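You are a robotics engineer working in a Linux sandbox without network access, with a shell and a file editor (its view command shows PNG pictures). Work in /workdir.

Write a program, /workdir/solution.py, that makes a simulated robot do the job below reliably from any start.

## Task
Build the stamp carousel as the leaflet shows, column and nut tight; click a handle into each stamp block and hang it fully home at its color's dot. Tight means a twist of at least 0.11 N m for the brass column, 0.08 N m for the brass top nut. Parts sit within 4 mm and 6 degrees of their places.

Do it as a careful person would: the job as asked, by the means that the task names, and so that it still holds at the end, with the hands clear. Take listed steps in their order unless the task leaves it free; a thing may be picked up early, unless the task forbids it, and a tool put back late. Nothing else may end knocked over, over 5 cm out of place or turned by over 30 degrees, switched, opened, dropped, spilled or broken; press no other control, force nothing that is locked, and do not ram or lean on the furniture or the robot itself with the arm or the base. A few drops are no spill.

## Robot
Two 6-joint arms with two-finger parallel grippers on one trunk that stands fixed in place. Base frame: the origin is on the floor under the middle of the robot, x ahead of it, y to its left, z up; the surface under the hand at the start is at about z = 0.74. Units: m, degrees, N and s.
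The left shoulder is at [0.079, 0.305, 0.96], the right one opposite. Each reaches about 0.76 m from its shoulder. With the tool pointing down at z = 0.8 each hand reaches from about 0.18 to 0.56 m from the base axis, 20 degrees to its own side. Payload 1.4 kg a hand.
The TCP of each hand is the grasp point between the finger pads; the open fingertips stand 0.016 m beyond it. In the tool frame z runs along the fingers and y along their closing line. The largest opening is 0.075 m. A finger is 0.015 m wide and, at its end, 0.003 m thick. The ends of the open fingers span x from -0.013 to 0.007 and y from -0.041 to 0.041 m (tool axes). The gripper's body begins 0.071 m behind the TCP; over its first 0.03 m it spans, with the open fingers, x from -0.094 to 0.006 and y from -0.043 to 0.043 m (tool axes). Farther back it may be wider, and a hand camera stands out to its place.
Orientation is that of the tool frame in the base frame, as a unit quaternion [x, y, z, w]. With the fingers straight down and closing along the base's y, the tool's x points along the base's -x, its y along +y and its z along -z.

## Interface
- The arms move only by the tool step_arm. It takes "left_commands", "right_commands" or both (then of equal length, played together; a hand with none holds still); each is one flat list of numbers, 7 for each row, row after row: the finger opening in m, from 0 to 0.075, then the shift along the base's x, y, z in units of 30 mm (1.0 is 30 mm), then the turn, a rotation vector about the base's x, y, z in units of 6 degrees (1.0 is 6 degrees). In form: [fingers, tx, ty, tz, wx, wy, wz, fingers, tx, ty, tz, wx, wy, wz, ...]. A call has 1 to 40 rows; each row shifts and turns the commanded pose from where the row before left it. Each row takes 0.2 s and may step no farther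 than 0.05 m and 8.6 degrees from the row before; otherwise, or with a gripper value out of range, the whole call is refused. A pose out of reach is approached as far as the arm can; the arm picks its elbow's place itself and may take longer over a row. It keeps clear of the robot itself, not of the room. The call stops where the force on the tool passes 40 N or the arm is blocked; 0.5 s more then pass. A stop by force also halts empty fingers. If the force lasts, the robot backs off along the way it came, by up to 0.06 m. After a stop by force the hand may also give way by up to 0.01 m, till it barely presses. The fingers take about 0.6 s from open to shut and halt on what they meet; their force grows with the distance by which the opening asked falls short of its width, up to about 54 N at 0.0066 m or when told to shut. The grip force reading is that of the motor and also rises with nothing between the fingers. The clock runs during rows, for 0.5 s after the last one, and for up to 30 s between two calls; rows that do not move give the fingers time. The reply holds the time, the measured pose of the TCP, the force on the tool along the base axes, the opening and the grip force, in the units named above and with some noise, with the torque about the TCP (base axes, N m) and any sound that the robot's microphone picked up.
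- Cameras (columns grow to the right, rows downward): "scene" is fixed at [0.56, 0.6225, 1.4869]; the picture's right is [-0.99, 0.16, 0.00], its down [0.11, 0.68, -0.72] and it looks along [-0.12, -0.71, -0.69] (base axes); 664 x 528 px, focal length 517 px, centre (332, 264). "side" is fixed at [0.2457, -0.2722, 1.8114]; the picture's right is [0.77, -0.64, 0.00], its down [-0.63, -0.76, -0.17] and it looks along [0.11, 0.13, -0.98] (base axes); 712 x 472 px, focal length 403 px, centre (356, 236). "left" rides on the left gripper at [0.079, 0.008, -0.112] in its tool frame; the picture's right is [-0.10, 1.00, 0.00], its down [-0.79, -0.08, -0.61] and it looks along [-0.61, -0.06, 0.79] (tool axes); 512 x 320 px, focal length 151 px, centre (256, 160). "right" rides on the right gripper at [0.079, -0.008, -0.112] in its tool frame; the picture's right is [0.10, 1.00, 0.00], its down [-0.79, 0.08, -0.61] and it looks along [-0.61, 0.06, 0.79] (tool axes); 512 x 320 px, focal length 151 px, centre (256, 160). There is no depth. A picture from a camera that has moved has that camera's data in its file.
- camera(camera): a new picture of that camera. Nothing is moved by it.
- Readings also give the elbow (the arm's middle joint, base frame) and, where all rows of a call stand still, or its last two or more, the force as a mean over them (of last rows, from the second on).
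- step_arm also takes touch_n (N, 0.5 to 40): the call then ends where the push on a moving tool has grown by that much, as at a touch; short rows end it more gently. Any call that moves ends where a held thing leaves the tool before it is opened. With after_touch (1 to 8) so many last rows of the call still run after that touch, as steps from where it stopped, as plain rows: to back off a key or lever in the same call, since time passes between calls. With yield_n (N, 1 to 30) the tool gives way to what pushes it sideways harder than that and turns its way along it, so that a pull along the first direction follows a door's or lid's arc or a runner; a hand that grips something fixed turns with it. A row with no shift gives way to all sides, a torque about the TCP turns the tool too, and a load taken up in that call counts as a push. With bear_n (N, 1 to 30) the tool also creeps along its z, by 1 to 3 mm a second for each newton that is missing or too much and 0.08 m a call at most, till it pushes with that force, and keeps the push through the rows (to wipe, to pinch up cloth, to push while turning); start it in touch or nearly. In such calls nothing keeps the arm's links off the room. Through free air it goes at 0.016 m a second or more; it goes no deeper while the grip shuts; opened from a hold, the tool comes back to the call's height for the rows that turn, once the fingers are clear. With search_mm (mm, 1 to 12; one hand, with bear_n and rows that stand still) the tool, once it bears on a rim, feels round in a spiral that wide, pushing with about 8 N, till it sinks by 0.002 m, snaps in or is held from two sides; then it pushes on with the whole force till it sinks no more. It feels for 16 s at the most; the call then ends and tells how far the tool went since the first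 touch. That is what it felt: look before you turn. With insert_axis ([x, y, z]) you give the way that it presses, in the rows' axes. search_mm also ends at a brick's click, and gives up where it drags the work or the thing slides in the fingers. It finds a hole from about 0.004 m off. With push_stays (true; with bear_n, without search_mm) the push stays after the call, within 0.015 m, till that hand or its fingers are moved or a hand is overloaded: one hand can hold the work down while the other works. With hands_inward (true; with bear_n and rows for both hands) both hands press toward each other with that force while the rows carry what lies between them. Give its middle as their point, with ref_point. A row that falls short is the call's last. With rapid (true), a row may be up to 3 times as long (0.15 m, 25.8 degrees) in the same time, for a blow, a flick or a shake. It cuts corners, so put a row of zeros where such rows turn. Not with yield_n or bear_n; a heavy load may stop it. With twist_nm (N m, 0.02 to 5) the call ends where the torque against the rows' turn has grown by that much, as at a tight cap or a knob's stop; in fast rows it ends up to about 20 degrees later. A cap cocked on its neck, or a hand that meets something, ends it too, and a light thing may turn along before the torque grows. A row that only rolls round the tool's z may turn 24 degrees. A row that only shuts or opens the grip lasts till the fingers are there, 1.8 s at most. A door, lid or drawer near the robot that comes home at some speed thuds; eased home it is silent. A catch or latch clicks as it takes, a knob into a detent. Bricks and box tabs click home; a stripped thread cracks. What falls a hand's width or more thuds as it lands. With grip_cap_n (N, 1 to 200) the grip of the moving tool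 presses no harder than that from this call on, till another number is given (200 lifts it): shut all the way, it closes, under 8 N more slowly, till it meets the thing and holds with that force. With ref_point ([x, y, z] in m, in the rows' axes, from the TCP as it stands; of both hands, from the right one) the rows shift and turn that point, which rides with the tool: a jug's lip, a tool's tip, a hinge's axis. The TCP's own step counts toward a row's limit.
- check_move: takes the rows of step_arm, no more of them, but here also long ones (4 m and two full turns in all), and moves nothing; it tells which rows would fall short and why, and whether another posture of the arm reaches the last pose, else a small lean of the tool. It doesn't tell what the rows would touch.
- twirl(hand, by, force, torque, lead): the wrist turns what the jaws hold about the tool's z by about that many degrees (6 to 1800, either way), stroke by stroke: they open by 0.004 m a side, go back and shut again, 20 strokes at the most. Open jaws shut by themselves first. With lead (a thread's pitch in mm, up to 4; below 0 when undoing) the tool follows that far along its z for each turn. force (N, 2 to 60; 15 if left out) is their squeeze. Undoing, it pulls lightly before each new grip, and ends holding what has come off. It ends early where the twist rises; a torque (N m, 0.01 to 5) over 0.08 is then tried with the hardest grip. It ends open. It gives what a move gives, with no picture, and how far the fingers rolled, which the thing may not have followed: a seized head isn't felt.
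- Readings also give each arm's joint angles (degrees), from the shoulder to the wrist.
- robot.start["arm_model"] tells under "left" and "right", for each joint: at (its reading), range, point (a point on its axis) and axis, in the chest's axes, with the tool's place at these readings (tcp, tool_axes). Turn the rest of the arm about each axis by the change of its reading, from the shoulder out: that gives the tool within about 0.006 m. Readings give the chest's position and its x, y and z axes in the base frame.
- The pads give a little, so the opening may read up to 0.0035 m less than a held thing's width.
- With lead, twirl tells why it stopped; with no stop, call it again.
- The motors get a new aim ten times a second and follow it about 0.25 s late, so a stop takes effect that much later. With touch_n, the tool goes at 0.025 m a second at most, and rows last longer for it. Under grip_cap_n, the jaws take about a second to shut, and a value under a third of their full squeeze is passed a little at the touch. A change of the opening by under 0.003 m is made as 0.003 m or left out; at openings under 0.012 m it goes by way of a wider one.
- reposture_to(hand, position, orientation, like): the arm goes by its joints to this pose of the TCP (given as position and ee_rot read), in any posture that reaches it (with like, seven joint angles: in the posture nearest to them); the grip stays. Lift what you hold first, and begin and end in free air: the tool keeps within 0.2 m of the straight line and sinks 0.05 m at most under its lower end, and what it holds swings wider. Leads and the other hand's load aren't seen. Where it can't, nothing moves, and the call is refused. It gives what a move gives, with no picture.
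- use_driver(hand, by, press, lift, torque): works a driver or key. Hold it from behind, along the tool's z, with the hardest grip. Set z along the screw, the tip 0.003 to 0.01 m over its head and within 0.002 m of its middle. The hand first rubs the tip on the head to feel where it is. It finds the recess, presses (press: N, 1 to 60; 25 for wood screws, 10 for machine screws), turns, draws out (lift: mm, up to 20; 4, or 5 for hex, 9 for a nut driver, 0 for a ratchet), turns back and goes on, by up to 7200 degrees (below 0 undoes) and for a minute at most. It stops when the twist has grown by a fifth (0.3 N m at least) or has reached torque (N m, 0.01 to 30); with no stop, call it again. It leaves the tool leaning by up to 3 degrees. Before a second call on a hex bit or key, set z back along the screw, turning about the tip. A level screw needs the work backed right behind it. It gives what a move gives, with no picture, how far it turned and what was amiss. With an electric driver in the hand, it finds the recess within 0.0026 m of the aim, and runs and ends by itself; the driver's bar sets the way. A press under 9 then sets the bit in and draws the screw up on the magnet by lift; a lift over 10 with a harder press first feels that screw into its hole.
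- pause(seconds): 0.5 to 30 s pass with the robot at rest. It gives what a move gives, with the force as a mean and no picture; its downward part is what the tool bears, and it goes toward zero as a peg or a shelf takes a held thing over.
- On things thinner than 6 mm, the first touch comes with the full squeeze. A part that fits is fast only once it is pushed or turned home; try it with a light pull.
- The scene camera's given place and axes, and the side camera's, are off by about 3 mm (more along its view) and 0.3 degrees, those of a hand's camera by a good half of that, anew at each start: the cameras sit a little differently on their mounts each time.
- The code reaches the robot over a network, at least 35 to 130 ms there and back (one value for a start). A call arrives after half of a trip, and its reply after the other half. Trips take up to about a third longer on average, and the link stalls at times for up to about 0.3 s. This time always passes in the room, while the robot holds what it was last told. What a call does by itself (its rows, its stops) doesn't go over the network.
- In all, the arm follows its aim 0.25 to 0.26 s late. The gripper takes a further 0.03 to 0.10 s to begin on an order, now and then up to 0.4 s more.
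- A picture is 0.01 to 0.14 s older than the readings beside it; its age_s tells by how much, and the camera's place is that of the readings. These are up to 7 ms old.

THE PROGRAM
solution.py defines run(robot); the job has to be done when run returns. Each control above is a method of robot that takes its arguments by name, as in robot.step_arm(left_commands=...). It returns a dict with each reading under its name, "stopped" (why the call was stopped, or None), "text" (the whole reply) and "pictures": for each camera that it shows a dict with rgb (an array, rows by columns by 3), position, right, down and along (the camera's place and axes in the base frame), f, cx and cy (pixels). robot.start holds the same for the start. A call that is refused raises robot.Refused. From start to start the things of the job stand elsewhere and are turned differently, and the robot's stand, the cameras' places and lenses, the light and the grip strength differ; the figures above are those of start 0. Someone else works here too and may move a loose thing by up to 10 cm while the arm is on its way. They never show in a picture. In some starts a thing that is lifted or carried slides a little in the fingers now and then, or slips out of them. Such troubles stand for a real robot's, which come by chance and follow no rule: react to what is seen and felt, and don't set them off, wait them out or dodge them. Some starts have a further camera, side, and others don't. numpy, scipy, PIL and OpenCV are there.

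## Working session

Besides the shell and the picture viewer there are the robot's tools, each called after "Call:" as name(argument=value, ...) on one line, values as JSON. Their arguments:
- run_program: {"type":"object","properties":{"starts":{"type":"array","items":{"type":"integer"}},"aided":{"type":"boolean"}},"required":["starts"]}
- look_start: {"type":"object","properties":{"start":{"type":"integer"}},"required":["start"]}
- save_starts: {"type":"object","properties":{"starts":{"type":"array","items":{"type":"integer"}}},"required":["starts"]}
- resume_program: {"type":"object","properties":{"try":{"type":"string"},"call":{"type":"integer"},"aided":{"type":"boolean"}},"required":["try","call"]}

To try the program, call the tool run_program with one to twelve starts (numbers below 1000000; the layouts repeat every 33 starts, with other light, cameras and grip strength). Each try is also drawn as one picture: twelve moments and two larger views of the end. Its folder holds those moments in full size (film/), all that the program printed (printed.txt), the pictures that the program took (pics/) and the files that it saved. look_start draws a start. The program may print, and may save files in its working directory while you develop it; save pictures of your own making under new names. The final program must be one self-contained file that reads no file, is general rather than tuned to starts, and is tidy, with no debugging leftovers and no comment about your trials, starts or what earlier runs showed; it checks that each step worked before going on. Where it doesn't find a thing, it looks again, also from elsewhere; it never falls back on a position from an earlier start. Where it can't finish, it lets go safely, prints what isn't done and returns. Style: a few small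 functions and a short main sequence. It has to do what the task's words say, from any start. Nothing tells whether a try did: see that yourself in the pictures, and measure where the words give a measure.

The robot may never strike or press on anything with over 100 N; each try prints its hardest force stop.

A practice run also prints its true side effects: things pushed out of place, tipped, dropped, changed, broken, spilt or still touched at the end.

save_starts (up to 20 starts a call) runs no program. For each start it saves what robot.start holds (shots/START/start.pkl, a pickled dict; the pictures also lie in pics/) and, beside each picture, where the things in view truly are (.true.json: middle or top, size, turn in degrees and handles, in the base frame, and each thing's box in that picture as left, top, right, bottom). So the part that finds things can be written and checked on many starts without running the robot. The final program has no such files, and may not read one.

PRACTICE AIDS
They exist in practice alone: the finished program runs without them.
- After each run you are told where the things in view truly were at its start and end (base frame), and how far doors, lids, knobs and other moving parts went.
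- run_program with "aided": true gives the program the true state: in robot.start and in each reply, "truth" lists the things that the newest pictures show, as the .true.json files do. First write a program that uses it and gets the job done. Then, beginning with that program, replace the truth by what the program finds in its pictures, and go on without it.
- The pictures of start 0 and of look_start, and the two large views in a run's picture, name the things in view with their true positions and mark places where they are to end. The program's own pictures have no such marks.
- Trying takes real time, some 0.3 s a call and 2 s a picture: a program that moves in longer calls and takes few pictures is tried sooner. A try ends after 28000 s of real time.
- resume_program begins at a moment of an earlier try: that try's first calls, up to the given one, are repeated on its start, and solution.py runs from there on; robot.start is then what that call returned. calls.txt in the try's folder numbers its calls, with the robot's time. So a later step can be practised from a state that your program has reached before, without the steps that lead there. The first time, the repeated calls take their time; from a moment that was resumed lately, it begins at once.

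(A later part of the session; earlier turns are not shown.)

```bash
cd /workdir; cat src/00_geometry.py src/10_calibration.py
```

```text
"""Builds the stamp carousel with two arms.

The hands' true poses come from matching the table's wood grain in the hand cameras against the
scene camera.  Parts are found by colour and measured by fitting their turned outlines to edges.
Poses are 4 x 4 matrices; a part's z runs up its axis from its bottom.
"""
import cv2
import numpy as np
from scipy.spatial import ConvexHull
from scipy.spatial.transform import Rotation

TABLE = 0.74
UP = np.array([0.0, 0.0, 1.0])
DOWN = np.diag([-1.0, 1.0, -1.0])
OPEN = 0.075
RANDOM = np.random.default_rng(0)


class Trouble(Exception):
    """A step did not work out."""


# ---------------------------------------------------------------- geometry

def unit(v):
    return v / (np.linalg.norm(v, axis=-1, keepdims=True) + 1e-12)


def norm(v):
    return np.linalg.norm(v, axis=-1)


def turn(rotvec):
    return Rotation.from_rotvec(rotvec).as_matrix()


def rotvec(matrix):
    return Rotation.from_matrix(matrix[..., :3, :3]).as_rotvec()


def level(degrees):
    """Horizontal unit vectors with these bearings."""
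    radians = np.radians(degrees)
    return np.stack([np.cos(radians), np.sin(radians), 0 * radians], -1)


def circle(count):
    return level(np.arange(count) * 360 / count)


def bearing(v):
    return np.degrees(np.arctan2(v[..., 1], v[..., 0]))


def angle(a, b):
    return np.degrees(np.arccos(np.clip((unit(a) * unit(b)).sum(-1), -1, 1)))


def swing(a, b):
    """The shortest rotation that takes direction a to direction b."""
    return turn(unit(np.cross(a, b + 1e-9)) * np.radians(angle(a, b))[..., None])


def attitude(yaw, lean=0.0, toward=0.0):
    """Tool axes: fingers down, turned by yaw, then leant so that they point toward a bearing."""
    return turn(np.radians(lean) * level(toward - 90)) @ turn(np.radians(yaw) * UP) @ DOWN


def frame(place=(0, 0, 0), axes=np.eye(3)):
    pose = np.zeros(np.broadcast_shapes(np.shape(place)[:-1], axes.shape[:-2]) + (4, 4))
    pose[..., :3, :3], pose[..., :3, 3], pose[..., 3, 3] = axes, place, 1
    return pose


def spot(pose, height=0.0):
    """The point at a height along a pose's z."""
    return pose[..., :3, 3] + height * axis(pose)


def axis(pose):
    return pose[..., :3, 2]


def spin(degrees):
    """Turns about z."""
    return frame(axes=turn(np.multiply.outer(np.radians(degrees), UP)))


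def inverse(pose):
    return np.linalg.inv(pose)


def carry(pose, points):
    """Points given in a pose's axes, as seen from outside."""
    return points @ np.swapaxes(pose[..., :3, :3], -1, -2) + pose[..., None, :3, 3]


def nudged(pose, change, pivot=0.0):
    """A pose shifted by change[:3] and turned by change[3:] about a point of its axis."""
    axes = turn(change[..., 3:]) @ pose[..., :3, :3]
    return frame(spot(pose, pivot) + change[..., :3] - pivot * axes[..., 2], axes)


def difference(goal, pose):
    """The change that takes a pose to the goal."""
    return np.concatenate([spot(goal) - spot(pose), rotvec(goal @ inverse(pose))], -1)


def at_height(p, z):
    return p * [1, 1, 0] + UP * z


# ---------------------------------------------------------------- pictures

COLOURS = ['red', 'orange', 'yellow', 'green', 'blue', 'purple']

# Log ratios to the table's wood: spread of red/green and green/blue, then (brightness, red/green, green/blue)
# from shade to glare.
PALETTE = {
    'wood': [(.02, .03), (-1.1, -.13, -.27), (-.77, -.05, -.16), (-.54, -.02, -.08), (-.1, 0, 0), (.3, -.04, -.07)],
    'cork': [(.02, .03), (-.8, .02, -.09), (-.5, .04, -.02), (-.05, .06, .08), (.2, .04, .06)],
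    'dark': [(.04, .045), (-1.4, -.32, -.46), (-.7, -.2, -.29), (0, -.14, -.18)],
    'walnut': [(.055, .05), (-1.3, -.02, -.35), (-.85, .09, -.2), (-.55, .1, -.13), (-.25, .03, -.14)],
    'brass': [(.045, .09), (-.9, .09, .06), (-.57, .11, .24), (-.2, .06, .31), (.2, -.02, .16), (.45, -.07, .04)],
    'red': [(.1, .05), (-1.0, .47, -.36), (-.55, .58, -.22), (-.3, .63, -.2), (0, .33, -.17)],
    'orange': [(.06, .1), (-.8, .35, -.03), (-.55, .39, .13), (-.1, .34, .24), (.15, .22, .07)],
    'yellow': [(.03, .1), (-.75, .05, .25), (-.3, .06, .45), (0, .05, .54), (.2, .03, .36)],
    'green': [(.08, .06), (-1.05, -.48, -.05), (-.55, -.54, .13), (-.25, -.57, .2), (0, -.36, .08)],
    'blue': [(.06, .05), (-1.05, -.44, -.6), (-.27, -.47, -.58), (0, -.3, -.44)],
    'purple': [(.06, .08), (-.9, .12, -.63), (-.23, .19, -.66), (0, .07, -.45)]}


class View:
    """A picture with the pose of its camera, and each material's share in each pixel."""

    def __init__(self, picture):
        self.eye = np.array(picture['position'], float)
        self.axes = turn(rotvec(np.array([picture['right'], picture['down'], picture['along']], float).T))
        self.f = picture['f']
        self.centre = np.array([picture['cx'], picture['cy']]) - 0.5
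        log = np.log(picture['rgb'].astype(np.float32) + 4)
        self.tones = np.dstack([log[..., :2] - log[..., 1:], log.mean(2)])
        self.wood = wood_pixels(self.tones)
        self.shares = material_shares(self.tones, self.wood)
        self.clear = np.ones(log.shape[:2], np.float32)

    def project(self, points):
        d = (points - self.eye) @ self.axes
        return self.centre + self.f * d[..., :2] / np.maximum(d[..., 2:], 1e-4)

    def cover(self, mask, corners):
        """Zeroes a mask where a convex solid shows."""
        if ((corners - self.eye) @ self.axes[:, 2]).min() > 0.01:
            cv2.fillConvexPoly(mask, cv2.convexHull(np.int32(self.project(corners) * 8)), 0, shift=3)

    def share(self, material, pixels):
        return lookup(self.shares[material], pixels) / 255


def hit(eye, rays, z=TABLE):
    return eye + rays * (z - eye[..., 2:]) / np.minimum(rays[..., 2:], -1e-6)


def lookup(image, pixels, outside=0.0):
    """Bilinear samples of an image at pixels given as (..., 2)."""
    flat = np.clip(pixels, -99, 9999).astype(np.float32).reshape(-1, 2)
    padded = np.concatenate([flat, np.zeros((256 - len(flat) % 256, 2), np.float32)]).reshape(-1, 256, 2)
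    found = cv2.remap(image, padded, None, cv2.INTER_LINEAR, borderValue=[outside] * 4)
    return found.reshape((-1,) + image.shape[2:])[:len(flat)].reshape(pixels.shape[:-1] + image.shape[2:])


def blur(image, sigma):
    return cv2.GaussianBlur(image, (0, 0), sigma)


def wood_pixels(tones):
    """The mask of bare table, known by the picture's main brownish tint."""
    tint = blur(tones[..., :2], 0.8)
    likely = (tint[..., 0] > 0.04) & (tint[..., 0] < 0.32) & (tint[..., 1] > 0.08) & (tint[..., 1] < 0.5)
    middle = np.median(tint[likely], axis=0) if likely.any() else np.array([0.14, 0.18])
    near = np.all(np.abs(tint - middle) < [0.07, 0.13], axis=-1).astype(np.uint8)
    return cv2.erode(cv2.medianBlur(near, 3), np.ones((5, 5)))


def material_shares(tones, wood):
    lit = tones[wood > 0] if wood.any() else tones.reshape(-1, 3)
    lit = np.median(lit[lit[:, 2] >= np.median(lit[:, 2])], axis=0)
    red, green, bright = np.moveaxis(blur(tones, 0.6) - lit, -1, 0)
    odds = {}
    for material, (spread, *nodes) in PALETTE.items():
        levels, reds, greens = np.array(nodes).T
        miss = (((red - np.interp(bright, levels, reds)) / spread[0]) ** 2
                + ((green - np.interp(bright, levels, greens)) / spread[1]) ** 2
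                + ((bright - np.clip(bright, levels[0], levels[-1])) / 0.15) ** 2)
        odds[material] = np.float32((1 + miss / 8) ** -5 / np.prod(spread))
    total = sum(odds.values()) + 1.0
    return {material: np.uint8(255 * value / total) for material, value in odds.items()}

# ---------------------------------------------------------------- arm model and its calibration

JOINTS = [0, 1, 3, 4, 5, 6]
OFFSET = np.radians([[0.4, -0.4, 0.6, 0.0, 1.0, 0.0], [0.5, 0.7, 0.7, 2.2, 2.0, 2.5]])      # mean and doubt
FLEX = np.radians([[0.0, 0.05, -0.04, 0.45, 1.0, 0.1], [0.001, 0.02, 0.05, 0.1, 0.2, 0.2]])     # per N m
WORKING = np.radians([15.0, 30.0, 95.0, 55.0, 90.0, 0.0])


class Chain:
    """Forward and inverse kinematics of one arm, in radians."""

    def __init__(self, model, chest):
        self.zero = np.radians(model['at'])[JOINTS]
        self.limits = np.radians(model['range'])[JOINTS].T
        self.points = np.array(model['point'])[JOINTS] + chest
        self.axes = unit(np.array(model['axis'])[JOINTS])
        self.tcp = np.array(model['tcp']) + chest
        self.tool = turn(rotvec(np.array(model['tool_axes']).T))
        tcp, tool, points, axes = self.frames(np.radians([0, 0, 90, 0, 90, 0]))
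        wrist = at_height(points[4], points[3, 2])
        self.root, self.mirror = at_height(points[0], points[1, 2]), np.sign(axes[0, 2])
        self.shoulder, self.upper = norm(points[1] - self.root), norm(points[2] - points[1])
        self.fore, self.link, self.lever = points[3] - points[2], norm(wrist - points[3]), (tcp - wrist) @ tool

    def frames(self, q):
        """The tool's place and axes, and a point on each joint's axis with its direction."""
        R, t, points, axes = np.eye(3), np.zeros(3), [], []
        for point, axis, step in zip(self.points, self.axes, turn(self.axes * (q - self.zero)[:, None])):
            points.append(R @ point + t)
            axes.append(R @ axis)
            R = R @ step
            t = points[-1] - R @ point
        return R @ self.tcp + t, R @ self.tool, np.array(points), np.array(axes)

    def pose(self, q):
        return frame(*self.frames(q)[:2])

    def solve(self, tool):
        """The joint angles for tool poses; nan where they are out of reach."""
        x, y, z = np.moveaxis(tool[..., :3, :3], -1, 0)
        wrist = spot(tool) - tool[..., :3, :3] @ self.lever - self.root
        outward = level(bearing(wrist))
        pitch = np.arctan2(-z[..., 2], (z * outward).sum(-1))
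        far = norm(wrist[..., :2]) - self.shoulder - self.link * np.cos(pitch)
        high = wrist[..., 2] + self.link * np.sin(pitch)
        span, upper, fore = np.hypot(far, high), self.upper, norm(self.fore)
        with np.errstate(invalid='ignore'):
            lift = np.pi / 2 - np.arctan2(high, far) - np.arccos((upper ** 2 + span ** 2 - fore ** 2) / (2 * upper * span))
            elbow = np.arccos((span ** 2 - upper ** 2 - fore ** 2) / (2 * upper * fore)) + np.arctan2(*self.fore[::-2])
        over = np.sin(pitch)[..., None] * outward + np.cos(pitch)[..., None] * UP
        aside = np.arcsin(np.clip((np.cross(z, UP) * outward).sum(-1), -1, 1))
        roll = np.arctan2((y * over).sum(-1), -(x * over).sum(-1))
        return np.stack([self.mirror * np.radians(bearing(wrist)), lift, elbow, pitch - lift - elbow + np.pi / 2,
                         np.pi / 2 - self.mirror * aside, self.mirror * roll], -1)

    def load(self, q):
        """Rough gravity torque on each joint."""
        p, R, points, axes = self.frames(q)
        centres = np.array([points[0], (points[1] + points[2]) / 2, (points[2] + points[3]) / 2,
                            points[4], points[5], p + R @ [-0.035, 0, -0.1]])
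        weights = 9.8 * np.array([0, 1.3, 1.0, 0.45, 0.4, 0.7])
        levers = (weights[None, :, None] * (centres[None] - points[:, None]) * np.triu(np.ones((6, 6)))[..., None])
        return (np.cross(levers.sum(1), -UP) * axes).sum(1)


class Grain:
    """The table's wood grain as the scene camera shows it from above."""
    CELL = 0.002

    def __init__(self, view):
        self.eye = view.eye.copy()
        grid = self.grid([0.15, -0.95], [0.95, 0.85])
        self.corner = grid[0, 0, :2]
        self.layers = np.zeros(grid.shape[:2] + (4,), np.float32)
        self.add(view)

    def add(self, view):
        """Fills in what the scene camera did not show so far."""
        grain, seen = self.stripes(view, self.grid([0.15, -0.95], [0.95, 0.85]))
        layers = np.dstack([grain, seen, *np.gradient(grain, self.CELL)])
        new = (cv2.erode(seen, np.ones((3, 3))) > 0) & (self.layers[..., 1] == 0)
        self.layers[new] = layers[new]

    @classmethod
    def grid(cls, low, high):
        x, y = np.meshgrid(*[np.arange(a, b, cls.CELL) for a, b in zip(low, high)], indexing='ij')
        return np.dstack([x, y, np.full_like(x, TABLE)])

    @staticmethod
    def stripes(view, grid):
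        both = lookup(np.dstack([view.tones[..., 2], view.wood]), view.project(grid))
        seen = (both[..., 1] > 0.99).astype(np.float32)
        fine, coarse = [blur(both[..., 0] * seen, s) / (blur(seen, s) + 1e-4) for s in (1.0, 4.0)]
        grain = (fine - coarse) * seen
        return grain / (np.sqrt(blur(grain ** 2, 8) / (blur(seen, 8) + 1e-3)) + 0.005), seen

    def samples(self, view, count):
        """Rays to bare table near a hand camera, with the grain seen along them."""
        grid = self.grid(view.eye[:2] - 0.36, view.eye[:2] + 0.36)
        grain, seen = self.stripes(view, grid)
        rays = grid - view.eye
        reach = np.linalg.norm(rays, axis=-1)
        good = (cv2.erode(seen, np.ones((3, 3))) > 0) & (reach < 0.45) & (rays[..., 2] < -0.3 * reach)
        pick = np.random.default_rng(0).permutation(good.sum())[:count]
        return rays[good][pick], grain[good][pick], good.sum()

    def at(self, points, error):
        """Grain, validity and slope at table points, given the scene camera's error."""
        seen = hit(self.eye, (points - self.eye - error[:3]) @ turn(error[3:]))
        return lookup(self.layers, ((seen[..., :2] - self.corner) / self.CELL)[..., ::-1])

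    def match(self, eye, rays, grain, error):
        """Correlation, and normal equations for a shift and turn of the hand camera and of the scene camera."""
        points = hit(eye, rays)
        found = self.at(points, error)
        good = found[:, 1] > 0.99
        if good.sum() < 200:
            return 0.0, np.zeros((12, 12)), np.zeros(12)
        points, found, grain = points[good], found[good], grain[good]
        columns = []
        for origin, sign in ((eye, 1), (self.eye, -1)):
            d = points - origin
            slope = np.c_[found[:, 2:], -(found[:, 2:] * d[:, :2]).sum(1) / d[:, 2]] * sign
            columns += [slope, np.cross(d, slope)]
        J, miss = np.hstack(columns), grain - found[:, 0]
        weighted = J.T / (1 + (miss / 0.7) ** 2) / 6
        return np.corrcoef(grain, found[:, 0])[0, 1], weighted @ J, weighted @ miss

    def polish(self, eye, rays, grain, error, x, doubt, rounds):
        """Refines a shift and turn x of the camera whose inverse covariance is doubt."""
        for _ in range(rounds):
            score, H, g = self.match(eye + x[:3], rays @ turn(x[3:]).T, grain, error)
            x = x + np.linalg.solve(H[:6, :6] + doubt, g[:6] - doubt @ x)
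        return score, x

    def register(self, view, error, covariance):
        """The shift and turn of a hand's view that fits the grain best, or None."""
        rays, grain, cells = self.samples(view, 3000)
        lost = np.trace(covariance[3:, 3:]) > np.radians(1.0) ** 2
        if cells < (12000 if lost else 4000):
            return None
        doubt, tries = np.linalg.inv(covariance), 6000 if lost else 300
        guesses = np.random.default_rng(1).multivariate_normal(np.zeros(6), 1.5 * covariance, tries)
        guesses[0] = 0
        points = hit(view.eye + guesses[:, None, :3], rays[:400] @ turn(guesses[:, 3:]).transpose(0, 2, 1))
        order = np.argsort(-self.at(points, error)[..., 0] @ grain[:400])[:tries // 400 + 2]
        fits = [self.polish(view.eye, rays[:1200], grain[:1200], error, guesses[i], doubt, 5) for i in order]
        score, x = self.polish(view.eye, rays, grain, error, max(fits, key=lambda f: f[0])[1], doubt, 5)
        return x if score > 0.78 else None


class Calibration:
    """Kalman filter over the scene camera's error and each arm's offsets, sag, camera mount and base."""
    STRAY = np.diag([0.0006] * 3 + [np.radians(0.15)] * 3) ** 2      # what the model leaves open in one pose
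    SLOTS = {'left': slice(6, 27), 'right': slice(27, 48)}

    def __init__(self, chains):
        self.grain = None
        self.state = np.zeros(48)
        self.covariance = np.diag(np.r_[[0.004] * 3, [0.005] * 3, np.zeros(42)] ** 2)
        for name, slot in self.SLOTS.items():
            p, _, points, axes = chains[name].frames(WORKING)
            tied = np.eye(21)
            tied[18:, :6] = -np.cross(axes, p - points).T       # the offsets hardly move the fingertips
            doubt = np.r_[OFFSET[1], FLEX[1], [0.0012] * 3, [0.003] * 3, [0.004] * 3]
            self.state[slot] = tied @ np.r_[OFFSET[0], FLEX[0], np.zeros(9)]
            self.covariance[slot, slot] = tied @ np.diag(doubt ** 2) @ tied.T

    def bend(self, arm, q):
        """How far the links lie from where the motors read."""
        values = self.state[self.SLOTS[arm.name]]
        return values[:6] + values[6:12] * arm.chain.load(q)

    def base(self, arm):
        return self.state[self.SLOTS[arm.name]][18:]

    def pose(self, arm, q):
        return frame(self.base(arm)) @ arm.chain.pose(q + self.bend(arm, q))

    def freeze(self):
        """Fixes the scene camera's error, and with it the frame that parts are measured in."""
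        known = np.linalg.solve(self.covariance[:6, :6] + 1e-12 * np.eye(6), self.covariance[:6])
        self.covariance = self.covariance - self.covariance[:, :6] @ known

    def place_scene(self, view):
        view.eye = view.eye + self.state[:3]
        view.axes = turn(self.state[3:6]) @ view.axes

    def predict(self, arm, view, mount):
        """Sets a hand's view to the modelled pose; returns that pose's derivative by the state."""
        slot = self.SLOTS[arm.name]
        values = self.state[slot]
        p, R, points, axes = arm.chain.frames(arm.q + self.bend(arm, arm.q))
        eye = p + R @ (mount[0] + values[12:15])
        view.eye, view.axes = eye + values[18:], R @ turn(values[15:18]) @ mount[1]
        joints = np.r_[np.cross(axes, eye - points).T, axes.T]
        J = np.zeros((6, len(self.state)))
        J[:, slot] = np.c_[joints, joints * arm.chain.load(arm.q), np.kron(np.eye(2), R), np.eye(6, 3)]
        return J

    def spread(self, J):
        """Covariance of a hand camera's pose against the grain map."""
        J = J.copy()
        J[:, :6] -= np.eye(6)
        J[:3, 3:6] -= np.cross(np.eye(3), [0.4, 0, TABLE] - self.grain.eye).T
        return J @ self.covariance @ J.T + 6 * self.STRAY

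    def place_hand(self, arm, view):
        """Gives a hand's view its true pose and learns from it; returns what the model misses, or None."""
        p, R = arm.chain.frames(arm.q)[:2]
        mount = R.T @ (view.eye - p), R.T @ view.axes
        x = self.grain.register(view, self.state[:6], self.spread(self.predict(arm, view, mount)))
        if x is None:
            return None
        eye, axes = view.eye, view.axes = view.eye + x[:3], turn(x[3:]) @ view.axes
        _, H, g = self.grain.match(eye, *self.grain.samples(view, 6000)[:2], self.state[:6])
        before, n = self.state.copy(), len(self.state)
        prior = np.linalg.inv(np.block([[self.covariance, np.zeros((n, 6))], [np.zeros((6, n)), self.STRAY]]))
        for _ in range(2):
            J = self.predict(arm, view, mount)
            off = np.r_[view.eye - eye, rotvec(view.axes @ axes.T)] - J @ (self.state - before)
            A = np.r_[np.c_[J, np.eye(6)], np.eye(6, n + 6)]
            covariance = np.linalg.inv(A.T @ H @ A + prior)
            step = covariance @ A.T @ (g - H[:, :6] @ off)
            self.state = before + step[:n]
        self.covariance = covariance[:n, :n]
        self.predict(arm, view, mount)
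        shift = step[n:n + 3] + np.cross(step[n + 3:], spot(self.pose(arm, arm.q)) - view.eye)
        view.eye, view.axes = view.eye + step[n:n + 3], turn(step[n + 3:]) @ view.axes
        return np.r_[shift, step[n + 3:]]
```

```bash
cd /workdir; cat src/20_arm.py src/30_shapes.py
```

```text
# ---------------------------------------------------------------- moving an arm

SLACK = np.radians([0.2, 0.6, 0.42, 0.24, 0.3, 0.25])       # half of each joint's friction dead band
STIFFNESS = np.array([80.0, 80.0, 80.0, 10.0, 10.0, 10.0])      # N m per radian


class Arm:
    """Moves one hand by its true pose, making up for the joints' friction and give."""

    def __init__(self, rig, name):
        self.rig, self.name = rig, name
        self.sign = 1 if name == 'left' else -1
        self.chain = Chain(rig.robot.start['arm_model'][name], np.array(rig.robot.start['chest position']))
        self.side = np.zeros(6)         # where the motors' aim stands within the dead bands
        self.push = np.zeros(3)         # the force that the hand is to exert
        self.fix = np.eye(4)            # what the model missed in the last picture, in tool axes
        self.opening = OPEN
        self.load = None                # the part in the hand
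        self.read(rig.robot.start)

    def read(self, reply):
        q = np.radians(reply[self.name + '_joint angles'])[JOINTS]
        p, R, points, axes = self.chain.frames(q)
        read = Rotation.from_quat(reply[self.name + '_ee_rot']).as_matrix()
        J = np.r_[15 * np.cross(axes, p - points).T, axes.T, np.eye(6)]
        miss = np.r_[15 * (reply[self.name + '_position'] - p), rotvec(read @ R.T), np.zeros(6)]
        self.q = q + np.linalg.lstsq(J, miss, rcond=None)[0]        # both readings are rounded
        self.width = reply[self.name + '_grip_width']
        self.force = np.array(reply[self.name + '_ft_force'])
        self.torque = np.array(reply[self.name + '_ft_torque'])

    def pose(self, q=None):
        return self.rig.calibration.pose(self, self.q if q is None else q) @ self.fix

    def links(self, tool):
        return self.chain.solve(frame(-self.rig.calibration.base(self)) @ tool @ inverse(self.fix))

    def joints(self, tool):
        """Motor angles that bring the hand truly to a pose."""
        q = links = self.links(tool)
        if np.isnan(links).any():
            raise Trouble(f'the {self.name} hand cannot reach {np.round(spot(tool), 3)}')
        for _ in range(2):
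            q = links - self.rig.calibration.bend(self, q)
        return q

    def room(self, tools):
        """How many degrees the joints stay from their limits and from a straight elbow at these poses."""
        links = self.links(tools)
        q = links - self.rig.calibration.bend(self, WORKING)
        room = np.minimum(q - self.chain.limits[0], self.chain.limits[1] - q).min(-1)
        return np.nan_to_num(np.minimum(np.degrees(room), np.degrees(links[..., 2]) / 1.5 - 15), nan=-90)

    def straight(self, goal, step=0.02, start=None):
        """Motor angles along a straight line to a pose."""
        start = self.pose() if start is None else start
        change = difference(goal, start)
        count = int(max(norm(change[:3]) / step, norm(change[3:]) / np.radians(min(7, 400 * step)))) + 1
        return [self.joints(nudged(start, change * i / count)) for i in range(1, count + 1)]

    def aim(self, q):
        """The commanded pose that holds the arm at q against friction and the push."""
        p, _, points, axes = self.chain.frames(q)
        return self.chain.pose(q + self.side * SLACK + np.cross(axes, p - points) @ self.push / STIFFNESS)

    def rows(self, path, push=None):
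        """Rows of step_arm for a path of motor angles, along which the push changes evenly."""
        rows, before, aim = [], self.q, self.aim(self.q)
        for q, force in zip(path, np.linspace(self.push, self.push if push is None else push, len(path) + 1)[1:]):
            self.side, self.push = np.clip(self.side + (q - before) / np.radians(0.12), -1, 1), force
            change = difference(self.aim(q), aim)
            shift, twist = change[:3], np.degrees(change[3:])
            count = int(max(norm(shift) / 0.049, norm(twist) / 8.5)) + 1
            rows += [[self.opening, *(shift / 0.03 / count), *(twist / 6 / count)]] * count
            before, aim = q, nudged(aim, change)
        return rows

    def play(self, rows, **options):
        """Runs rows; returns why they were stopped, or None."""
        for first in range(0, len(rows), 40):
            commands = [float(x) for x in np.ravel(rows[first:first + 40])]
            reply = self.rig.call('step_arm', **{self.name + '_commands': commands}, **options)
            if reply['stopped']:
                self.side = np.zeros(6)
                return reply['stopped']
        return None

    def line(self, goal, step=0.02, push=None, **options):
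        return self.play(self.rows(self.straight(goal, step), push), **options)

    def press(self, push):
        """Changes the force that the hand exerts, staying where it is."""
        return self.play(self.rows([self.q] * (int(norm(push - self.push) / 2) + 1), push))

    def settle(self, goal, within=0.002, tip=np.zeros(3), along=UP):
        """Nudges a point of the hand until it is that near its goal across a direction, and within 2 mm along it.
        Returns False where something is in the way."""
        asked, target = np.zeros(3), carry(goal, tip[None])[0]
        start = carry(self.pose(), tip[None])[0]
        for count in range(10):
            at = carry(self.pose(), tip[None])[0]
            deep = (target - at) @ along
            across = target - at - deep * along
            if norm(asked - (at - start)) > 0.02:
                self.line(frame(at - start - asked) @ self.pose())
                return False
            if abs(deep) > 0.002 or norm(across) > 0.003 or norm(difference(goal, self.pose())[3:]) > np.radians(1.5):
                asked += target - at
                self.line(goal)
            elif norm(across) > within * (1 + count / 12):
                _, _, points, axes = self.chain.frames(self.q)
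                wrist = np.cross(axes, at - points)[3:5]        # the wrist's joints stick least
                step = np.linalg.lstsq((wrist - np.outer(wrist @ along, along)).T, across, rcond=0.3)[0]
                asked += step @ wrist
                self.play(self.rows([self.q + np.r_[0, 0, 0, step, 0]]))
            else:
                break
        return True

    def grip(self, opening, force=200):
        self.opening = opening
        self.play([[opening, 0, 0, 0, 0, 0, 0]], grip_cap_n=force)

    def look(self):
        """A picture of the hand's camera with its true pose."""
        view = View(self.rig.robot.camera(camera=self.name)['pictures'][self.name])
        change = self.rig.calibration.place_hand(self, view)
        model = self.rig.calibration.pose(self, self.q)
        self.fix = np.eye(4) if change is None else inverse(model) @ nudged(model, change)
        return self.rig.mask_hands(view)


class Rig:
    """The robot with its two arms and their calibration."""

    def __init__(self, robot):
        self.robot = robot
        self.arms = self.left, self.right = Arm(self, 'left'), Arm(self, 'right')
        self.calibration = Calibration({arm.name: arm.chain for arm in self.arms})
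        self.heard = ''

    def call(self, control, **arguments):
        try:
            reply = getattr(self.robot, control)(**arguments)
        except self.robot.Refused as refusal:
            raise Trouble(f'{control} was refused: {refusal}')
        for arm in self.arms:
            arm.read(reply)
        self.heard += ' '.join(line for line in reply['text'].split('\n') if line.startswith('heard'))
        return reply

    def mask_hands(self, view):
        for arm in self.arms:
            for piece in hand_pieces(arm.width):
                view.cover(view.clear, carry(arm.pose(), piece))
        view.clear = cv2.erode(view.clear, np.ones((3, 3)))
        return view

    def scene(self):
        view = View(self.robot.camera(camera='scene')['pictures']['scene'])
        if self.calibration.grain is None:
            self.calibration.grain = Grain(view)
        else:
            self.calibration.grain.add(view)
        self.calibration.place_scene(view)
        return self.mask_hands(view)


# ---------------------------------------------------------------- shapes of the parts and the hands

class Shape:
    """A turned solid, in mm.  Its profile runs from the bottom's middle outward and up, as (height, radius);
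    a word in it names the material from there on.  Its rests are the ways that it may lie about, as the
    height of its middle over the table and the tilt of its axis; dots are (material, middle, radius)."""

    def __init__(self, profile, middle, rests, dots=()):
        corners, self.materials = [], []
        for entry in profile:
            if isinstance(entry, str):
                material = entry
            else:
                corners.append(entry)
                self.materials.append(material)
        self.corners, self.middle, self.rests, self.dots = np.array(corners) / 1000, middle / 1000, rests, dots
        self.height, self.radius = self.corners.max(0)
        self.material = self.materials[np.searchsorted(self.corners[:, 0] >= self.middle, True) - 1]
        self.table = self.distances()
        self.surface = self.skin(min(0.008, self.radius / 3))[0]
        self.probes = self.spread_probes()

    def distances(self):
        """Signed distance to the surface, on a grid of millimetres over height and radius."""
        s, r = np.meshgrid(np.arange(-0.04, self.height + 0.04, 0.001), np.arange(0, self.radius + 0.04, 0.001))
        grid, sides = np.dstack([s, r])[:, :, None] - self.corners[:-1], np.diff(self.corners, axis=0)
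        share = np.clip((grid * sides).sum(-1) / (sides ** 2).sum(-1), 0, 1)
        distance = norm(grid - share[..., None] * sides).min(-1)
        outline = np.float32(self.corners * 1000)
        inside = [cv2.pointPolygonTest(outline, (a * 1000, b * 1000 + 0.01), False) > 0 for a, b in zip(s.flat, r.flat)]
        return np.where(np.reshape(inside, s.shape), -distance, distance).astype(np.float32)

    def gap(self, local):
        """Distance from points in the shape's own axes to its surface, up to 4 cm."""
        cells = np.stack([local[..., 2] + 0.04, norm(local[..., :2])], -1) * 1000
        return lookup(self.table, cells, 0.04)

    def skin(self, spacing):
        """Points on the surface with their normals and materials."""
        points, normals, materials = [], [], []
        for a, b, material in zip(self.corners, self.corners[1:], self.materials):
            count = int(norm(b - a) / spacing) + 1
            for s, r in a + np.outer((np.arange(count) + 0.5) / count, b - a):
                around = circle(int(2 * np.pi * r / spacing) + 3)
                points.append(around * r + UP * s)
                normals.append(unit(around * (b - a)[0] - UP * (b - a)[1]))
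                materials += [material] * len(around)
        return np.vstack(points), np.vstack(normals), np.array(materials)

    def spread_probes(self):
        """Points just under the surface by material, and points just off it with their normals."""
        points, normals, materials = self.skin(0.003)
        pick = RANDOM.permutation(np.flatnonzero(materials == self.material))[:70]
        inside = [(self.material, points[pick] - 0.002 * normals[pick], 1.0)]
        inside += [(material, middle + circle(3) * radius / 3, 0.25) for material, middle, radius in self.dots]
        pick = RANDOM.permutation(np.flatnonzero(self.gap(points + 0.006 * normals) > 0.005))[:140]
        halo, normals = points[pick] + 0.006 * normals[pick], normals[pick]
        if self.radius > 0.05:
            halo, normals = circle(30) * (self.radius + 0.012), np.zeros((30, 3))
        return inside, halo, normals

    def edges(self, eye):
        """Points of the outline as seen from an eye in the shape's own axes: place, tangent, outward, material."""
        found, sides = [], unit(np.diff(self.corners, axis=0))
        spacing = max(0.0015, self.radius / 12)
        for a, b, (ds, dr), material in zip(self.corners, self.corners[1:], sides, self.materials):
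            count = int(norm(b - a) / spacing)
            for s, r in a + np.outer((np.arange(count) + 0.5) / max(count, 1), b - a):
                graze = (r * ds + dr * (eye[2] - s)) / (ds * norm(eye[:2]) + 1e-9)
                if abs(graze) < 1:
                    for out in level(bearing(eye) + np.degrees(np.arccos(graze)) * np.array([1, -1])):
                        found.append((out * r + UP * s, out * dr + UP * ds, out * ds - UP * dr, material))
        for i, (s, r) in enumerate(self.corners[1:-1]):
            for out in circle(int(2 * np.pi * r / spacing) + 1):
                point, normals = out * r + UP * s, [out * ds - UP * dr for ds, dr in sides[i:i + 2]]
                facing = [normal @ (eye - point) > 0 for normal in normals]
                if facing[0] != facing[1]:
                    found.append((point, np.cross(UP, out), sum(normals), self.materials[i + facing[1]]))
                elif facing[0] and self.materials[i] != self.materials[i + 1]:
                    found.append((point, np.cross(UP, out), out * sides[i, 1] + UP * sides[i, 0], self.materials[i]))
        for material, middle, radius in self.dots:
            found += [(middle + out * radius, np.cross(UP, out), out, material) for out in circle(20)]
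        points, tangents, outward, materials = map(np.array, zip(*found))
        rays = points[:, None] + unit(eye - points)[:, None] * np.geomspace(0.002, 0.13, 70)[:, None]
        seen = self.gap(rays).min(1) > -0.0005
        return points[seen], tangents[seen], outward[seen], materials[seen]

    def hulls(self):
        """Convex pieces that make up the solid."""
        rings = [circle(16) * r + UP * s for s, r in self.corners]
        return [np.vstack(pair) for pair in zip(rings, rings[1:])]


def stamp_block(colour):
    profile = ['dark', (0, 0), (0, 17), colour, (2.5, 17), (2.5, 19), (20, 19), (21, 18), 'dark', (21, 4), (12, 4), (12, 0)]
    return Shape(profile, 11, [(11, 0), (19, 90)])


SLOT = {colour: -60 * i for i, colour in enumerate(COLOURS)}       # bearings on the wheel
SHAPES = {
    'wheel': Shape(['dark', (0, 0), (0, 76), (4, 76), (4, 13), (22, 13), (22, 4.3), (12, 4.3), (12, 0)], 3, [(3, 0)],
                   [(colour, level(SLOT[colour]) * 0.0313 + UP * 0.0043, 0.0077) for colour in COLOURS]),
    'foot': Shape(['dark', (0, 0), (0, 62), (5, 62), (7, 59), (18, 19), (20, 17), (20, 3.6), (30, 3.6), (30, 0)], 6, [(6, 0)]),
    **{colour: stamp_block(colour) for colour in COLOURS},
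    'column': Shape(['brass', (0, 0), (0, 15), (3, 15), (12, 9), (76, 8.5), (81, 12.5), (84, 12.5), (84, 4), (108, 4),
                     (108, 2.7), (117, 2.7), (117, 0)], 42, [(14, 91.5), (42, 0)]),
    'nut': Shape(['brass', (0, 0), (0, 13), (15, 13), (19, 11), (22.5, 6.5), (24, 0)], 11, [(11, 0), (13, 90)]),
    'handle': Shape(['walnut', (0, 0), (0, 3.6), 'brass', (8.5, 3.8), (8.5, 8), 'walnut', (13, 8), (16, 5), (37.5, 5),
                     (38.5, 11.3), (45, 12.3), (52, 11.8), (57, 8.5), (59, 4), (59, 0)], 47,
                    [(12.3, 90), (52, 0), (12.3, 103), (27.3, 90), (12, 180)])}


class Part:
    """A part with its pose: on the table, or in a hand."""

    def __init__(self, kind, pose):
        self.kind, self.shape, self.holder, self.mount = kind, SHAPES[kind], None, pose

    @property
    def pose(self):
        return self.holder.pose() @ self.mount if self.holder else self.mount

    @pose.setter
    def pose(self, pose):
        self.mount = inverse(self.holder.pose()) @ pose if self.holder else pose

    @property
    def middle(self):
        return spot(self.pose, self.shape.middle)


def slab(*levels):
    """Corners of a convex piece of the hand, from levels (z, least x, most x, least y, most y) in mm."""
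    return np.array([[x, y, z] for z, *box in levels for x in box[:2] for y in box[2:]]) / 1000


FINGER = [slab((17.5, -12, 4, 0, 3), (-2, -29, 5, 0, 9)),
          slab((-2, -29, 5, 0, 9), (-25, -55, 5, 0, 17), (-55, -85, 5, 0, 26), (-66, -85, 6, 0, 29))]
BODY = [slab((-61, -94, 6, -43, 43), (-85, -94, 6, -43, 43)),
        slab((-85, -75, -13, -31, 31), (-200, -75, -13, -31, 31))]
CAMERA = slab((-108, 73, 97, -23, 23), (-132, 73, 97, -23, 23))


def hand_pieces(opening):
    """The convex pieces of a hand in its tool axes."""
    return [(piece + [0, opening / 2, 0]) * [1, side, 1] for piece in FINGER for side in (1, -1)] + BODY
```

```bash
cd /workdir; cat src/40_vision.py dev/harness.py dev/lib.py dev/common.py dev/d1.py
```

```text
# ---------------------------------------------------------------- finding and measuring parts

def climb(score, size, rounds=5, count=250):
    """The x, in standard deviations of its prior, for which a log likelihood is highest."""
    mean, covariance = np.zeros(size), np.eye(size)
    for _ in range(rounds):
        x = mean + RANDOM.standard_normal((count, size)) @ np.linalg.cholesky(covariance).T * 1.3
        best = x[np.argsort(norm(x) ** 2 / 2 - score(x))[:count // 10]]
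        mean, covariance = best.mean(0), np.cov(best.T) + 0.04 * covariance
    return mean


def sights(views, point, others):
    """The best views of a point, each with a mask of what neither hands nor nearer parts hide, and a weight."""
    found = []
    for view in views:
        pixel, depth = view.project(point), (point - view.eye) @ view.axes[:, 2]
        if depth > 0.03 and np.all(np.abs(pixel - view.centre) < view.centre + 10):
            clear = lookup(view.clear, pixel + circle(8)[:, :2] * 5).mean()
            found.append((view, min(view.f / depth / 800, 1.0), 0.1 + clear))
    masked = []
    for view, weight, _ in sorted(found, key=lambda entry: -entry[1] * entry[2])[:4]:
        mask = view.clear.copy()
        for other in others:
            near = norm(other.middle - view.eye)
            if near < norm(point - view.eye) + 0.02 and angle(other.middle - view.eye, point - view.eye) < 9 / near:
                for hull in other.shape.hulls():
                    view.cover(mask, carry(other.pose, hull))
        masked.append((view, mask, weight))
    return masked


def agreement(shape, poses, masked):
    """How well the pictures' colours bear out these poses: near 1 for the true one."""
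    inside, halo, normals = shape.probes
    total = 0.0
    for material, points, importance in inside + [(shape.material, halo, -0.6)]:
        points, have, seen = carry(poses, points), 0.0, 0.02
        for view, mask, weight in masked:
            pixels = view.project(points)
            weights = weight * lookup(mask, pixels)
            if importance < 0:
                gaze = unit(spot(poses[0]) - view.eye) @ poses[:, :3, :3]
                weights = weights * np.exp(-(gaze @ normals.T / 0.3) ** 2)
            have, seen = have + (weights * view.share(material, pixels)).mean(1), seen + weights.mean(1)
        total = total + importance * have / seen
    return total / sum(importance for _, _, importance in inside)


def edge_strengths(shape, pose, view, mask):
    """For each point of the outline: how edge-like the picture is across it, and how a change of pose moves it."""
    points, tangents, outward, materials = shape.edges(carry(inverse(pose), view.eye[None])[0])
    points, R = carry(pose, points), pose[:3, :3]
    pixels = view.project(points)
    slopes = (view.project(points[:, None] + 1e-4 * np.eye(3)) - pixels[:, None]) / 1e-4
    normals = unit(np.einsum('ni,nij->nj', tangents @ R.T, slopes))[:, ::-1] * [1, -1]
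    pull = np.einsum('nij,nj->ni', slopes, normals)
    sign = np.sign((pull * (outward @ R.T)).sum(1))[:, None]
    lines = pixels[:, None] + (normals * sign)[:, None] * np.arange(-20, 21)[:, None] / 2
    tones = lookup(blur(view.tones, 0.6), lines) * [2.2, 2.0, 1.0]
    step = norm(tones[:, 5:-3] - tones[:, 3:-5])
    own = np.zeros(lines.shape[:2])
    for material in set(materials):
        own[materials == material] = view.share(material, lines[materials == material])
    own = (own[:, :-2] + own[:, 1:-1] + own[:, 2:]) / 3
    strength = step / (step + 0.2) * (0.25 + own[:, :-6] * (1 - own[:, 6:]))
    seen = lookup(mask, lines[:, 16:25]).min(1) > 0.5
    moves = np.c_[pull, np.cross(points - spot(pose, shape.middle), pull)] * sign
    return np.float32(strength[seen]), moves[seen]


def fit(shape, pose, masked, freedom):
    """Fits a pose to the pictures.  The rows of freedom are its likely shifts and turns about its middle."""
    moved = lambda x: nudged(pose, x @ freedom, shape.middle)
    x = climb(lambda x: 150 * agreement(shape, moved(x), masked), len(freedom), 3, 150)
    for scale in (0.5, 0.25):
        found = [edge_strengths(shape, moved(x), view, mask) for view, mask, _ in masked]
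        if sum(len(strength) for strength, _ in found) < 12:
            return pose, 0.0
        strength, moves = map(np.concatenate, zip(*found))
        likely = np.log(0.06 + strength)

        def score(step):
            across = np.clip(16 + 2 * step * scale @ freedom @ moves.T, 0, 32)
            cells = np.dstack([across, np.broadcast_to(np.arange(len(moves)), across.shape)])
            return 0.5 * lookup(likely, cells).sum(1) + (norm(step) ** 2 - norm(x + step * scale) ** 2) / 2
        x = x + scale * climb(score, len(freedom), 6)
    return moved(x), agreement(shape, moved(x)[None], masked)[0]


def resting(shape, shift=0.003):
    """The freedom of a part that lies or stands on something."""
    tilt = 0.07 if shape is SHAPES['handle'] else 0.005
    return np.diag([shift, shift, 0.0005, tilt, tilt, 0.08])


def material_map(views, grid, material):
    """The share of a material at points, over the views that show them."""
    have, seen = 0.0, 0.1
    for view in views:
        pixels = view.project(grid)
        weights = lookup(view.clear, pixels) * np.clip(view.f / norm(grid - view.eye) / 800, 0, 1)
        have, seen = have + weights * view.share(material, pixels), seen + weights
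    return np.float32(have / seen)


def peaks(shape, views, grid, allowed, height, count):
    """Places where the middle of such a shape may be."""
    grid = at_height(grid, TABLE + height / 1000)
    share, sigma = material_map(views, grid, shape.material), 0.45 * shape.radius / 0.004
    blob = (blur(share, sigma) - 0.7 * blur(share, 2.5 * sigma)) * allowed
    tops = (blob == cv2.dilate(blob, np.ones((7, 7)))) & (blob > 0.08)
    return grid[tops][np.argsort(-blob[tops])[:count]]


def guess(shape, masked, place, rest):
    """The best pose of a shape that rests in a given way near a place, with its agreement."""
    count = 700 if shape.dots or shape.height > 0.1 else 250 if rest[1] % 180 else 60
    spread = 0.02 if shape.height > 0.1 else 0.003 + shape.radius / 25
    middles = place + RANDOM.normal(0, spread, (count, 3)) * [1, 1, 0]
    poses = frame(middles) @ spin(RANDOM.uniform(0, 360, count)) @ frame(axes=turn([0, np.radians(rest[1]), 0]))
    poses = poses @ frame(-UP * shape.middle)
    pose = poses[agreement(shape, poses, masked).argmax()]
    freedom = np.diag([spread / 2, spread / 2, 0, 0, 0, 0.15])[[0, 1, 5]]
    x = climb(lambda x: 150 * agreement(shape, nudged(pose, x @ freedom, shape.middle), masked), 3, 3, 60)
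    pose = nudged(pose, x @ freedom, shape.middle)
    return pose, agreement(shape, pose[None], masked)[0]


def search(kind, count, views, grid, allowed, known):
    """Finds up to so many parts of a kind, clear of those that are known."""
    shape, guesses, found = SHAPES[kind], [], []
    for rank, rest in enumerate(shape.rests):
        for place in peaks(shape, views, grid, allowed, rest[0], count + 3):
            pose, score = guess(shape, sights(views, place, known), place, rest)
            guesses.append((score - 0.015 * rank, pose))
    for score, pose in sorted(guesses, key=lambda entry: -entry[0]):
        part = Part(kind, pose)
        core = carry(pose, UP * np.linspace(0.2, 0.9, 6)[:, None] * shape.height)
        apart = all(other.shape.gap(carry(inverse(other.pose), core)).min() > 0.003 for other in known + found)
        if score > 0.2 and apart and len(found) < count:
            part.pose, part.score = fit(shape, pose, sights(views, part.middle, known + found), resting(shape))
            if part.score > 0.25:
                found.append(part)
    return found

# ================================================================ development harness
import pickle, time, os, sys, traceback, zlib
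np.set_printoptions(precision=4, suppress=True, linewidth=170)
LOG = []
class Spy:
    def __init__(s, robot):
        s.r = robot; s.start = robot.start; s.Refused = robot.Refused; s.last = robot.start; s.n = 0; s.truth = robot.start.get('truth')
        s.file = None if isinstance(robot, Fake) else open('log.pkl', 'wb'); s.keep('start', {}, robot.start)
    def keep(s, *entry):
        if s.file: pickle.dump(entry, s.file); s.file.flush()
    def __getattr__(s, name):
        if name.startswith('_') or name == 'r': raise AttributeError(name)
        def f(**k):
            r = getattr(s.r, name)(**k); s.n += 1
            if 'left_position' in r: s.last = r
            if r.get('truth'): s.truth = r['truth']
            s.keep(name, k, r); return r
        return f
class Fake:
    Refused = Exception
    def __init__(s, start): s.start = start
def note(*a):
    with open('notes.txt', 'a') as f: print(*a, file=f)
def show(arm, tag=''):
    T = arm.pose(); L = arm.rig.robot.last; h = arm.name
    note(f"#{arm.rig.robot.n} t={L['time_s']:.0f} {tag} {h[0]}", np.round(spot(T)*1000, 1), 'lean %.0f yaw %.0f' % (angle(axis(T), -UP), bearing(-T[:3, 0])), 'F', L[h+'_ft_force'], 'Tz', L[h+'_ft_torque'][2], 'w', L[h+'_grip_width'], (L['stopped'] or '')[:50], arm.rig.heard[-30:])
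def truths(rig, name, cams=('scene',)):
    out = []
    for c in cams:
        r = rig.robot.camera(camera=c)
        out += [t for t in r['truth'] if name in t['name'] and t not in out]
    return out
def tshow(rig, name, cams=('scene',)):
    ts = truths(rig, name, cams)
    for t in ts: note('   TRUE', t['name'], t['centre'], 'yaw', t['yaw'], 'tilt', t['tilt'], t['foot_top_z'])
    return ts
def flatten(o, memo):
    """own objects -> plain data"""
    if id(o) in memo: return ('@ref', memo[id(o)])
    if isinstance(o, Spy): return ('@spy',)
    if isinstance(o, Shape): return ('@shape', [k for k in SHAPES if SHAPES[k] is o][0])
    if type(o).__module__ == __name__ and hasattr(o, '__dict__'):
        k = memo[id(o)] = len(memo)
        return ('@obj', k, type(o).__name__, {a: flatten(v, memo) for a, v in o.__dict__.items()})
    if type(o) in (list, tuple, set): return ('@seq', type(o).__name__, [flatten(v, memo) for v in o])
    if type(o) is dict: return ('@dict', {a: flatten(v, memo) for a, v in o.items()})
    return ('@val', o)
def unflatten(d, memo, spy):
    if d[0] == '@ref': return memo[d[1]]
    if d[0] == '@spy': return spy
    if d[0] == '@shape': return SHAPES[d[1]]
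    if d[0] == '@obj':
        o = memo[d[1]] = object.__new__(globals()[d[2]])
        for a, v in d[3].items(): o.__dict__[a] = unflatten(v, memo, spy)
        return o
    if d[0] == '@seq': return {'list': list, 'tuple': tuple, 'set': set}[d[1]](unflatten(v, memo, spy) for v in d[2])
    if d[0] == '@dict': return {a: unflatten(v, memo, spy) for a, v in d[1].items()}
    return d[1]
def checkpoint(rig, name, extra=None):
    open(f'cp_{name}.pkl', 'wb').write(zlib.compress(pickle.dumps((flatten((rig, extra), {}), rig.robot.n, rig.robot.last)), 1)); note('CHECKPOINT', name, 'call', rig.robot.n)
def restore(robot, path):
    d, n, last = pickle.loads(zlib.decompress(open(path, 'rb').read())); spy = Spy(robot); spy.n = n; spy.last = last
    return unflatten(d, {}, spy)
import os,sys,time,glob; os.environ['OMP_NUM_THREADS']='1'; os.environ['OPENBLAS_NUM_THREADS']='1'
sys.path.insert(0,'/workdir/dev')
from common import *
import common
for f in sorted(glob.glob('/workdir/src/[0-8]*.py'))+['/workdir/dev/harness.py']: exec(compile(open(f).read(),f,'exec'))
cv2.setNumThreads(1)
np.set_printoptions(precision=3,suppress=True,linewidth=190)
SURVEYED=(2,4,7,10,12,15,19,21,23,27,29,31)
def views(name):
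    """calibrated survey views"""
    out=[]
    for d in pickle.load(open(f'/workdir/tmp/{name}.pkl','rb')):
        v=View(dict(rgb=d['rgb'],position=d['eye'],right=d['axes'][:,0],down=d['axes'][:,1],along=d['axes'][:,2],f=d['f'],cx=d['centre'][0]+.5,cy=d['centre'][1]+.5))
        v.rgb,v.hand,v.call=d['rgb'],d['hand'],d['call']
        if 'tool' in d:
            v.tool=frame(*d['tool']); v.width=d['width']
            for pc in hand_pieces(v.width): v.cover(v.clear,carry(v.tool,pc))
            v.clear=cv2.erode(v.clear,np.ones((3,3)))
        out.append(v)
    return out
def readlog(run):
    f=open(f'/workdir/runs/{run}/log.pkl','rb')
    while True:
        try: yield pickle.load(f)
        except EOFError: return
def inview(v,c,m=15):
    u=v.project(np.array(c,float)); return np.all(np.abs(u-v.centre)<v.centre-m) and (np.array(c)-v.eye)@v.axes[:,2]>0.02
def tparts(n,T=None):
    out=[]
    for t in truth(n) if T is None else T:
        k=[k for k in SHAPES if k in t['name']][0]; S=SHAPES[k]; c=np.array(t['centre']); ti=np.radians(t['tilt'])
        a=UP*np.cos(ti)+level(t['yaw'])*np.sin(ti)*(-1 if k=='handle' else 1)
        R=swing(UP,a) if t['tilt']>2 else turn(UP*np.radians(t['yaw']))
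        out.append(Part(k,frame(c-a*S.height/2,R))); out[-1].t=t
    return out
def crop(v,part,half=None,n=200,poses=None,rgb=None):
    """zoomed picture round a part with its outline"""
    c=spot(part.pose,part.shape.height/2); half=half or 0.65*max(part.shape.height,2*part.shape.radius)+0.008
    u=v.project(c); h=half*v.f/((c-v.eye)@v.axes[:,2]); s=n/2/h
    M=np.array([[s,0,n/2-s*u[0]],[0,s,n/2-s*u[1]]]); im=cv2.warpAffine(gam(v.rgb if rgb is None else rgb),M,(n,n),flags=cv2.INTER_CUBIC)
    for pose,col in poses or [(part.pose,(0,255,0))]:
        P=carry(pose,part.shape.edges(carry(inverse(pose),v.eye[None])[0])[0])
        for x in v.project(P)@M[:,:2].T+M[:,2]:
            if 0<=x[0]<n-.5 and 0<=x[1]<n-.5: im[int(round(x[1])),int(round(x[0]))]=col
    return im
def label(im,t): cv2.putText(im,t,(2,11),0,0.38,(255,255,0)); return im
import pickle, json, numpy as np, cv2
from PIL import Image
def start(n): return pickle.load(open(f'/workdir/shots/{n}/start.pkl','rb'))
def truth(n):
    import glob
    out=[]
    for f in glob.glob(f'/workdir/shots/{n}/pics/*.true.json'):
        for t in json.load(open(f))['things']:
            if not any(t['name']==o['name'] and t['centre']==o['centre'] for o in out): out.append(t)
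    return out
def save(a,name,scale=1):
    a=np.asarray(a)
    if scale!=1: a=cv2.resize(a,None,fx=scale,fy=scale,interpolation=cv2.INTER_CUBIC)
    Image.fromarray(a.astype(np.uint8)).save('/workdir/tmp/'+name)
def tile(ims,cols):
    h=max(i.shape[0] for i in ims); w=max(i.shape[1] for i in ims)
    rows=(len(ims)+cols-1)//cols
    out=np.zeros((rows*h,cols*w,3),np.uint8)
    for k,i in enumerate(ims):
        r,c=divmod(k,cols); out[r*h:r*h+i.shape[0],c*w:c*w+i.shape[1]]=i
    return out
def project(pic,P):
    d=np.asarray(P,float)-pic['position']
    z=d@pic['along']
    return np.stack([pic['cx']+pic['f']*(d@pic['right'])/z,pic['cy']+pic['f']*(d@pic['down'])/z],-1)
def ortho(pic,z,x0,x1,y0,y1,res):
    xs=np.arange(x1,x0,-res); ys=np.arange(y1,y0,-res)
    X,Y=np.meshgrid(xs,ys,indexing='ij')
    uv=project(pic,np.stack([X,Y,np.full_like(X,z)],-1)).astype(np.float32)
    return cv2.remap(pic['rgb'],uv[...,0]-0.5,uv[...,1]-0.5,cv2.INTER_CUBIC)
def load(run):
    import glob
    return pickle.load(open(glob.glob(f'/workdir/runs/{run}*/log.pkl')[0],'rb'))
def pics(log,cam):
    out=[]; last=None
    for n,k,r in log:
        if 'left_position' in r: last=r
        if cam in r.get('pictures',{}): out.append((r['pictures'][cam],last,k,r))
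    return out
def recam(pic,P,half,n=400,up=(0,0,1),interp=cv2.INTER_CUBIC):
    """virtual camera looking straight at P; half = half width in m at P"""
    P=np.asarray(P,float); a=P-pic['position']; a/=np.linalg.norm(a)
    r=np.cross(a,up); r/=np.linalg.norm(r); d=np.cross(a,r)
    s=(np.arange(n)+.5)/n*2*half-half
    Q=P+s[None,:,None]*r+s[:,None,None]*d
    uv=project(pic,Q).astype(np.float32)
    return cv2.remap(pic['rgb'],uv[...,0]-0.5,uv[...,1]-0.5,interp)
def ray(pic,u,v):
    d=pic['along']+(u-pic['cx'])/pic['f']*pic['right']+(v-pic['cy'])/pic['f']*pic['down']
    return d/np.linalg.norm(d)
def onz(pic,u,v,z):
    d=ray(pic,u,v); return pic['position']+d*(z-pic['position'][2])/d[2]
def gam(im,g=0.7): return (255*(im/255.)**g).astype(np.uint8)
from lib import *
for n in [int(a) for a in sys.argv[1:]] or SURVEYED:
    vs=views(f's{n}')[:9]; t0=time.time()
    grid=Grain.grid([0.17,-0.8],[0.85,0.75])[::2,::2]; wood=material_map(vs,grid,'wood')
    lab,ids,st,_=cv2.connectedComponentsWithStats(cv2.morphologyEx(np.uint8(wood>0.55),cv2.MORPH_OPEN,np.ones((5,5)))); m=ids==1+st[1:,4].argmax()
    allowed=cv2.fillConvexPoly(np.zeros(m.shape,np.uint8),cv2.convexHull(cv2.findNonZero(np.uint8(m))),1)
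    known=[]
    for k in SHAPES: known+=search(k,6 if k=='handle' else 1,vs,grid,allowed,known)
    T=tparts(n); res=[]; D=[]
    for t in T:
        c=[p for p in known if p.kind==t.kind]; p=min(c,key=lambda p:norm(p.middle-t.middle)) if c else None
        if p is None or norm(p.middle-t.middle)>0.015: res.append(f'MISS {t.kind} {t.middle}'); continue
        D.append((p,t,p.middle-t.middle))
    X=np.array([[1,*t.middle[:2]] for p,t,d in D]); Y=np.array([d[:2] for p,t,d in D]); E=Y-X@np.linalg.lstsq(X,Y,rcond=None)[0]
    for (p,t,d),e in zip(D,E):
        an=angle(axis(p.pose),axis(t.pose)); res.append('%s %.2f %.1f%s'%(p.kind[:3],p.score,norm(e)*1e3,' a%.0f'%an if an>3 else '')+(' z%.0f'%(d[2]*1e3) if abs(d[2])>0.002 else '')+(' y%.0f'%((bearing(p.pose[:3,0])-bearing(t.pose[:3,0]))%360) if p.kind=='wheel' else ''))
    print(n,'%.0fs'%(time.time()-t0),len(known),Y.mean(0)*1e3,' | '.join(res))
```

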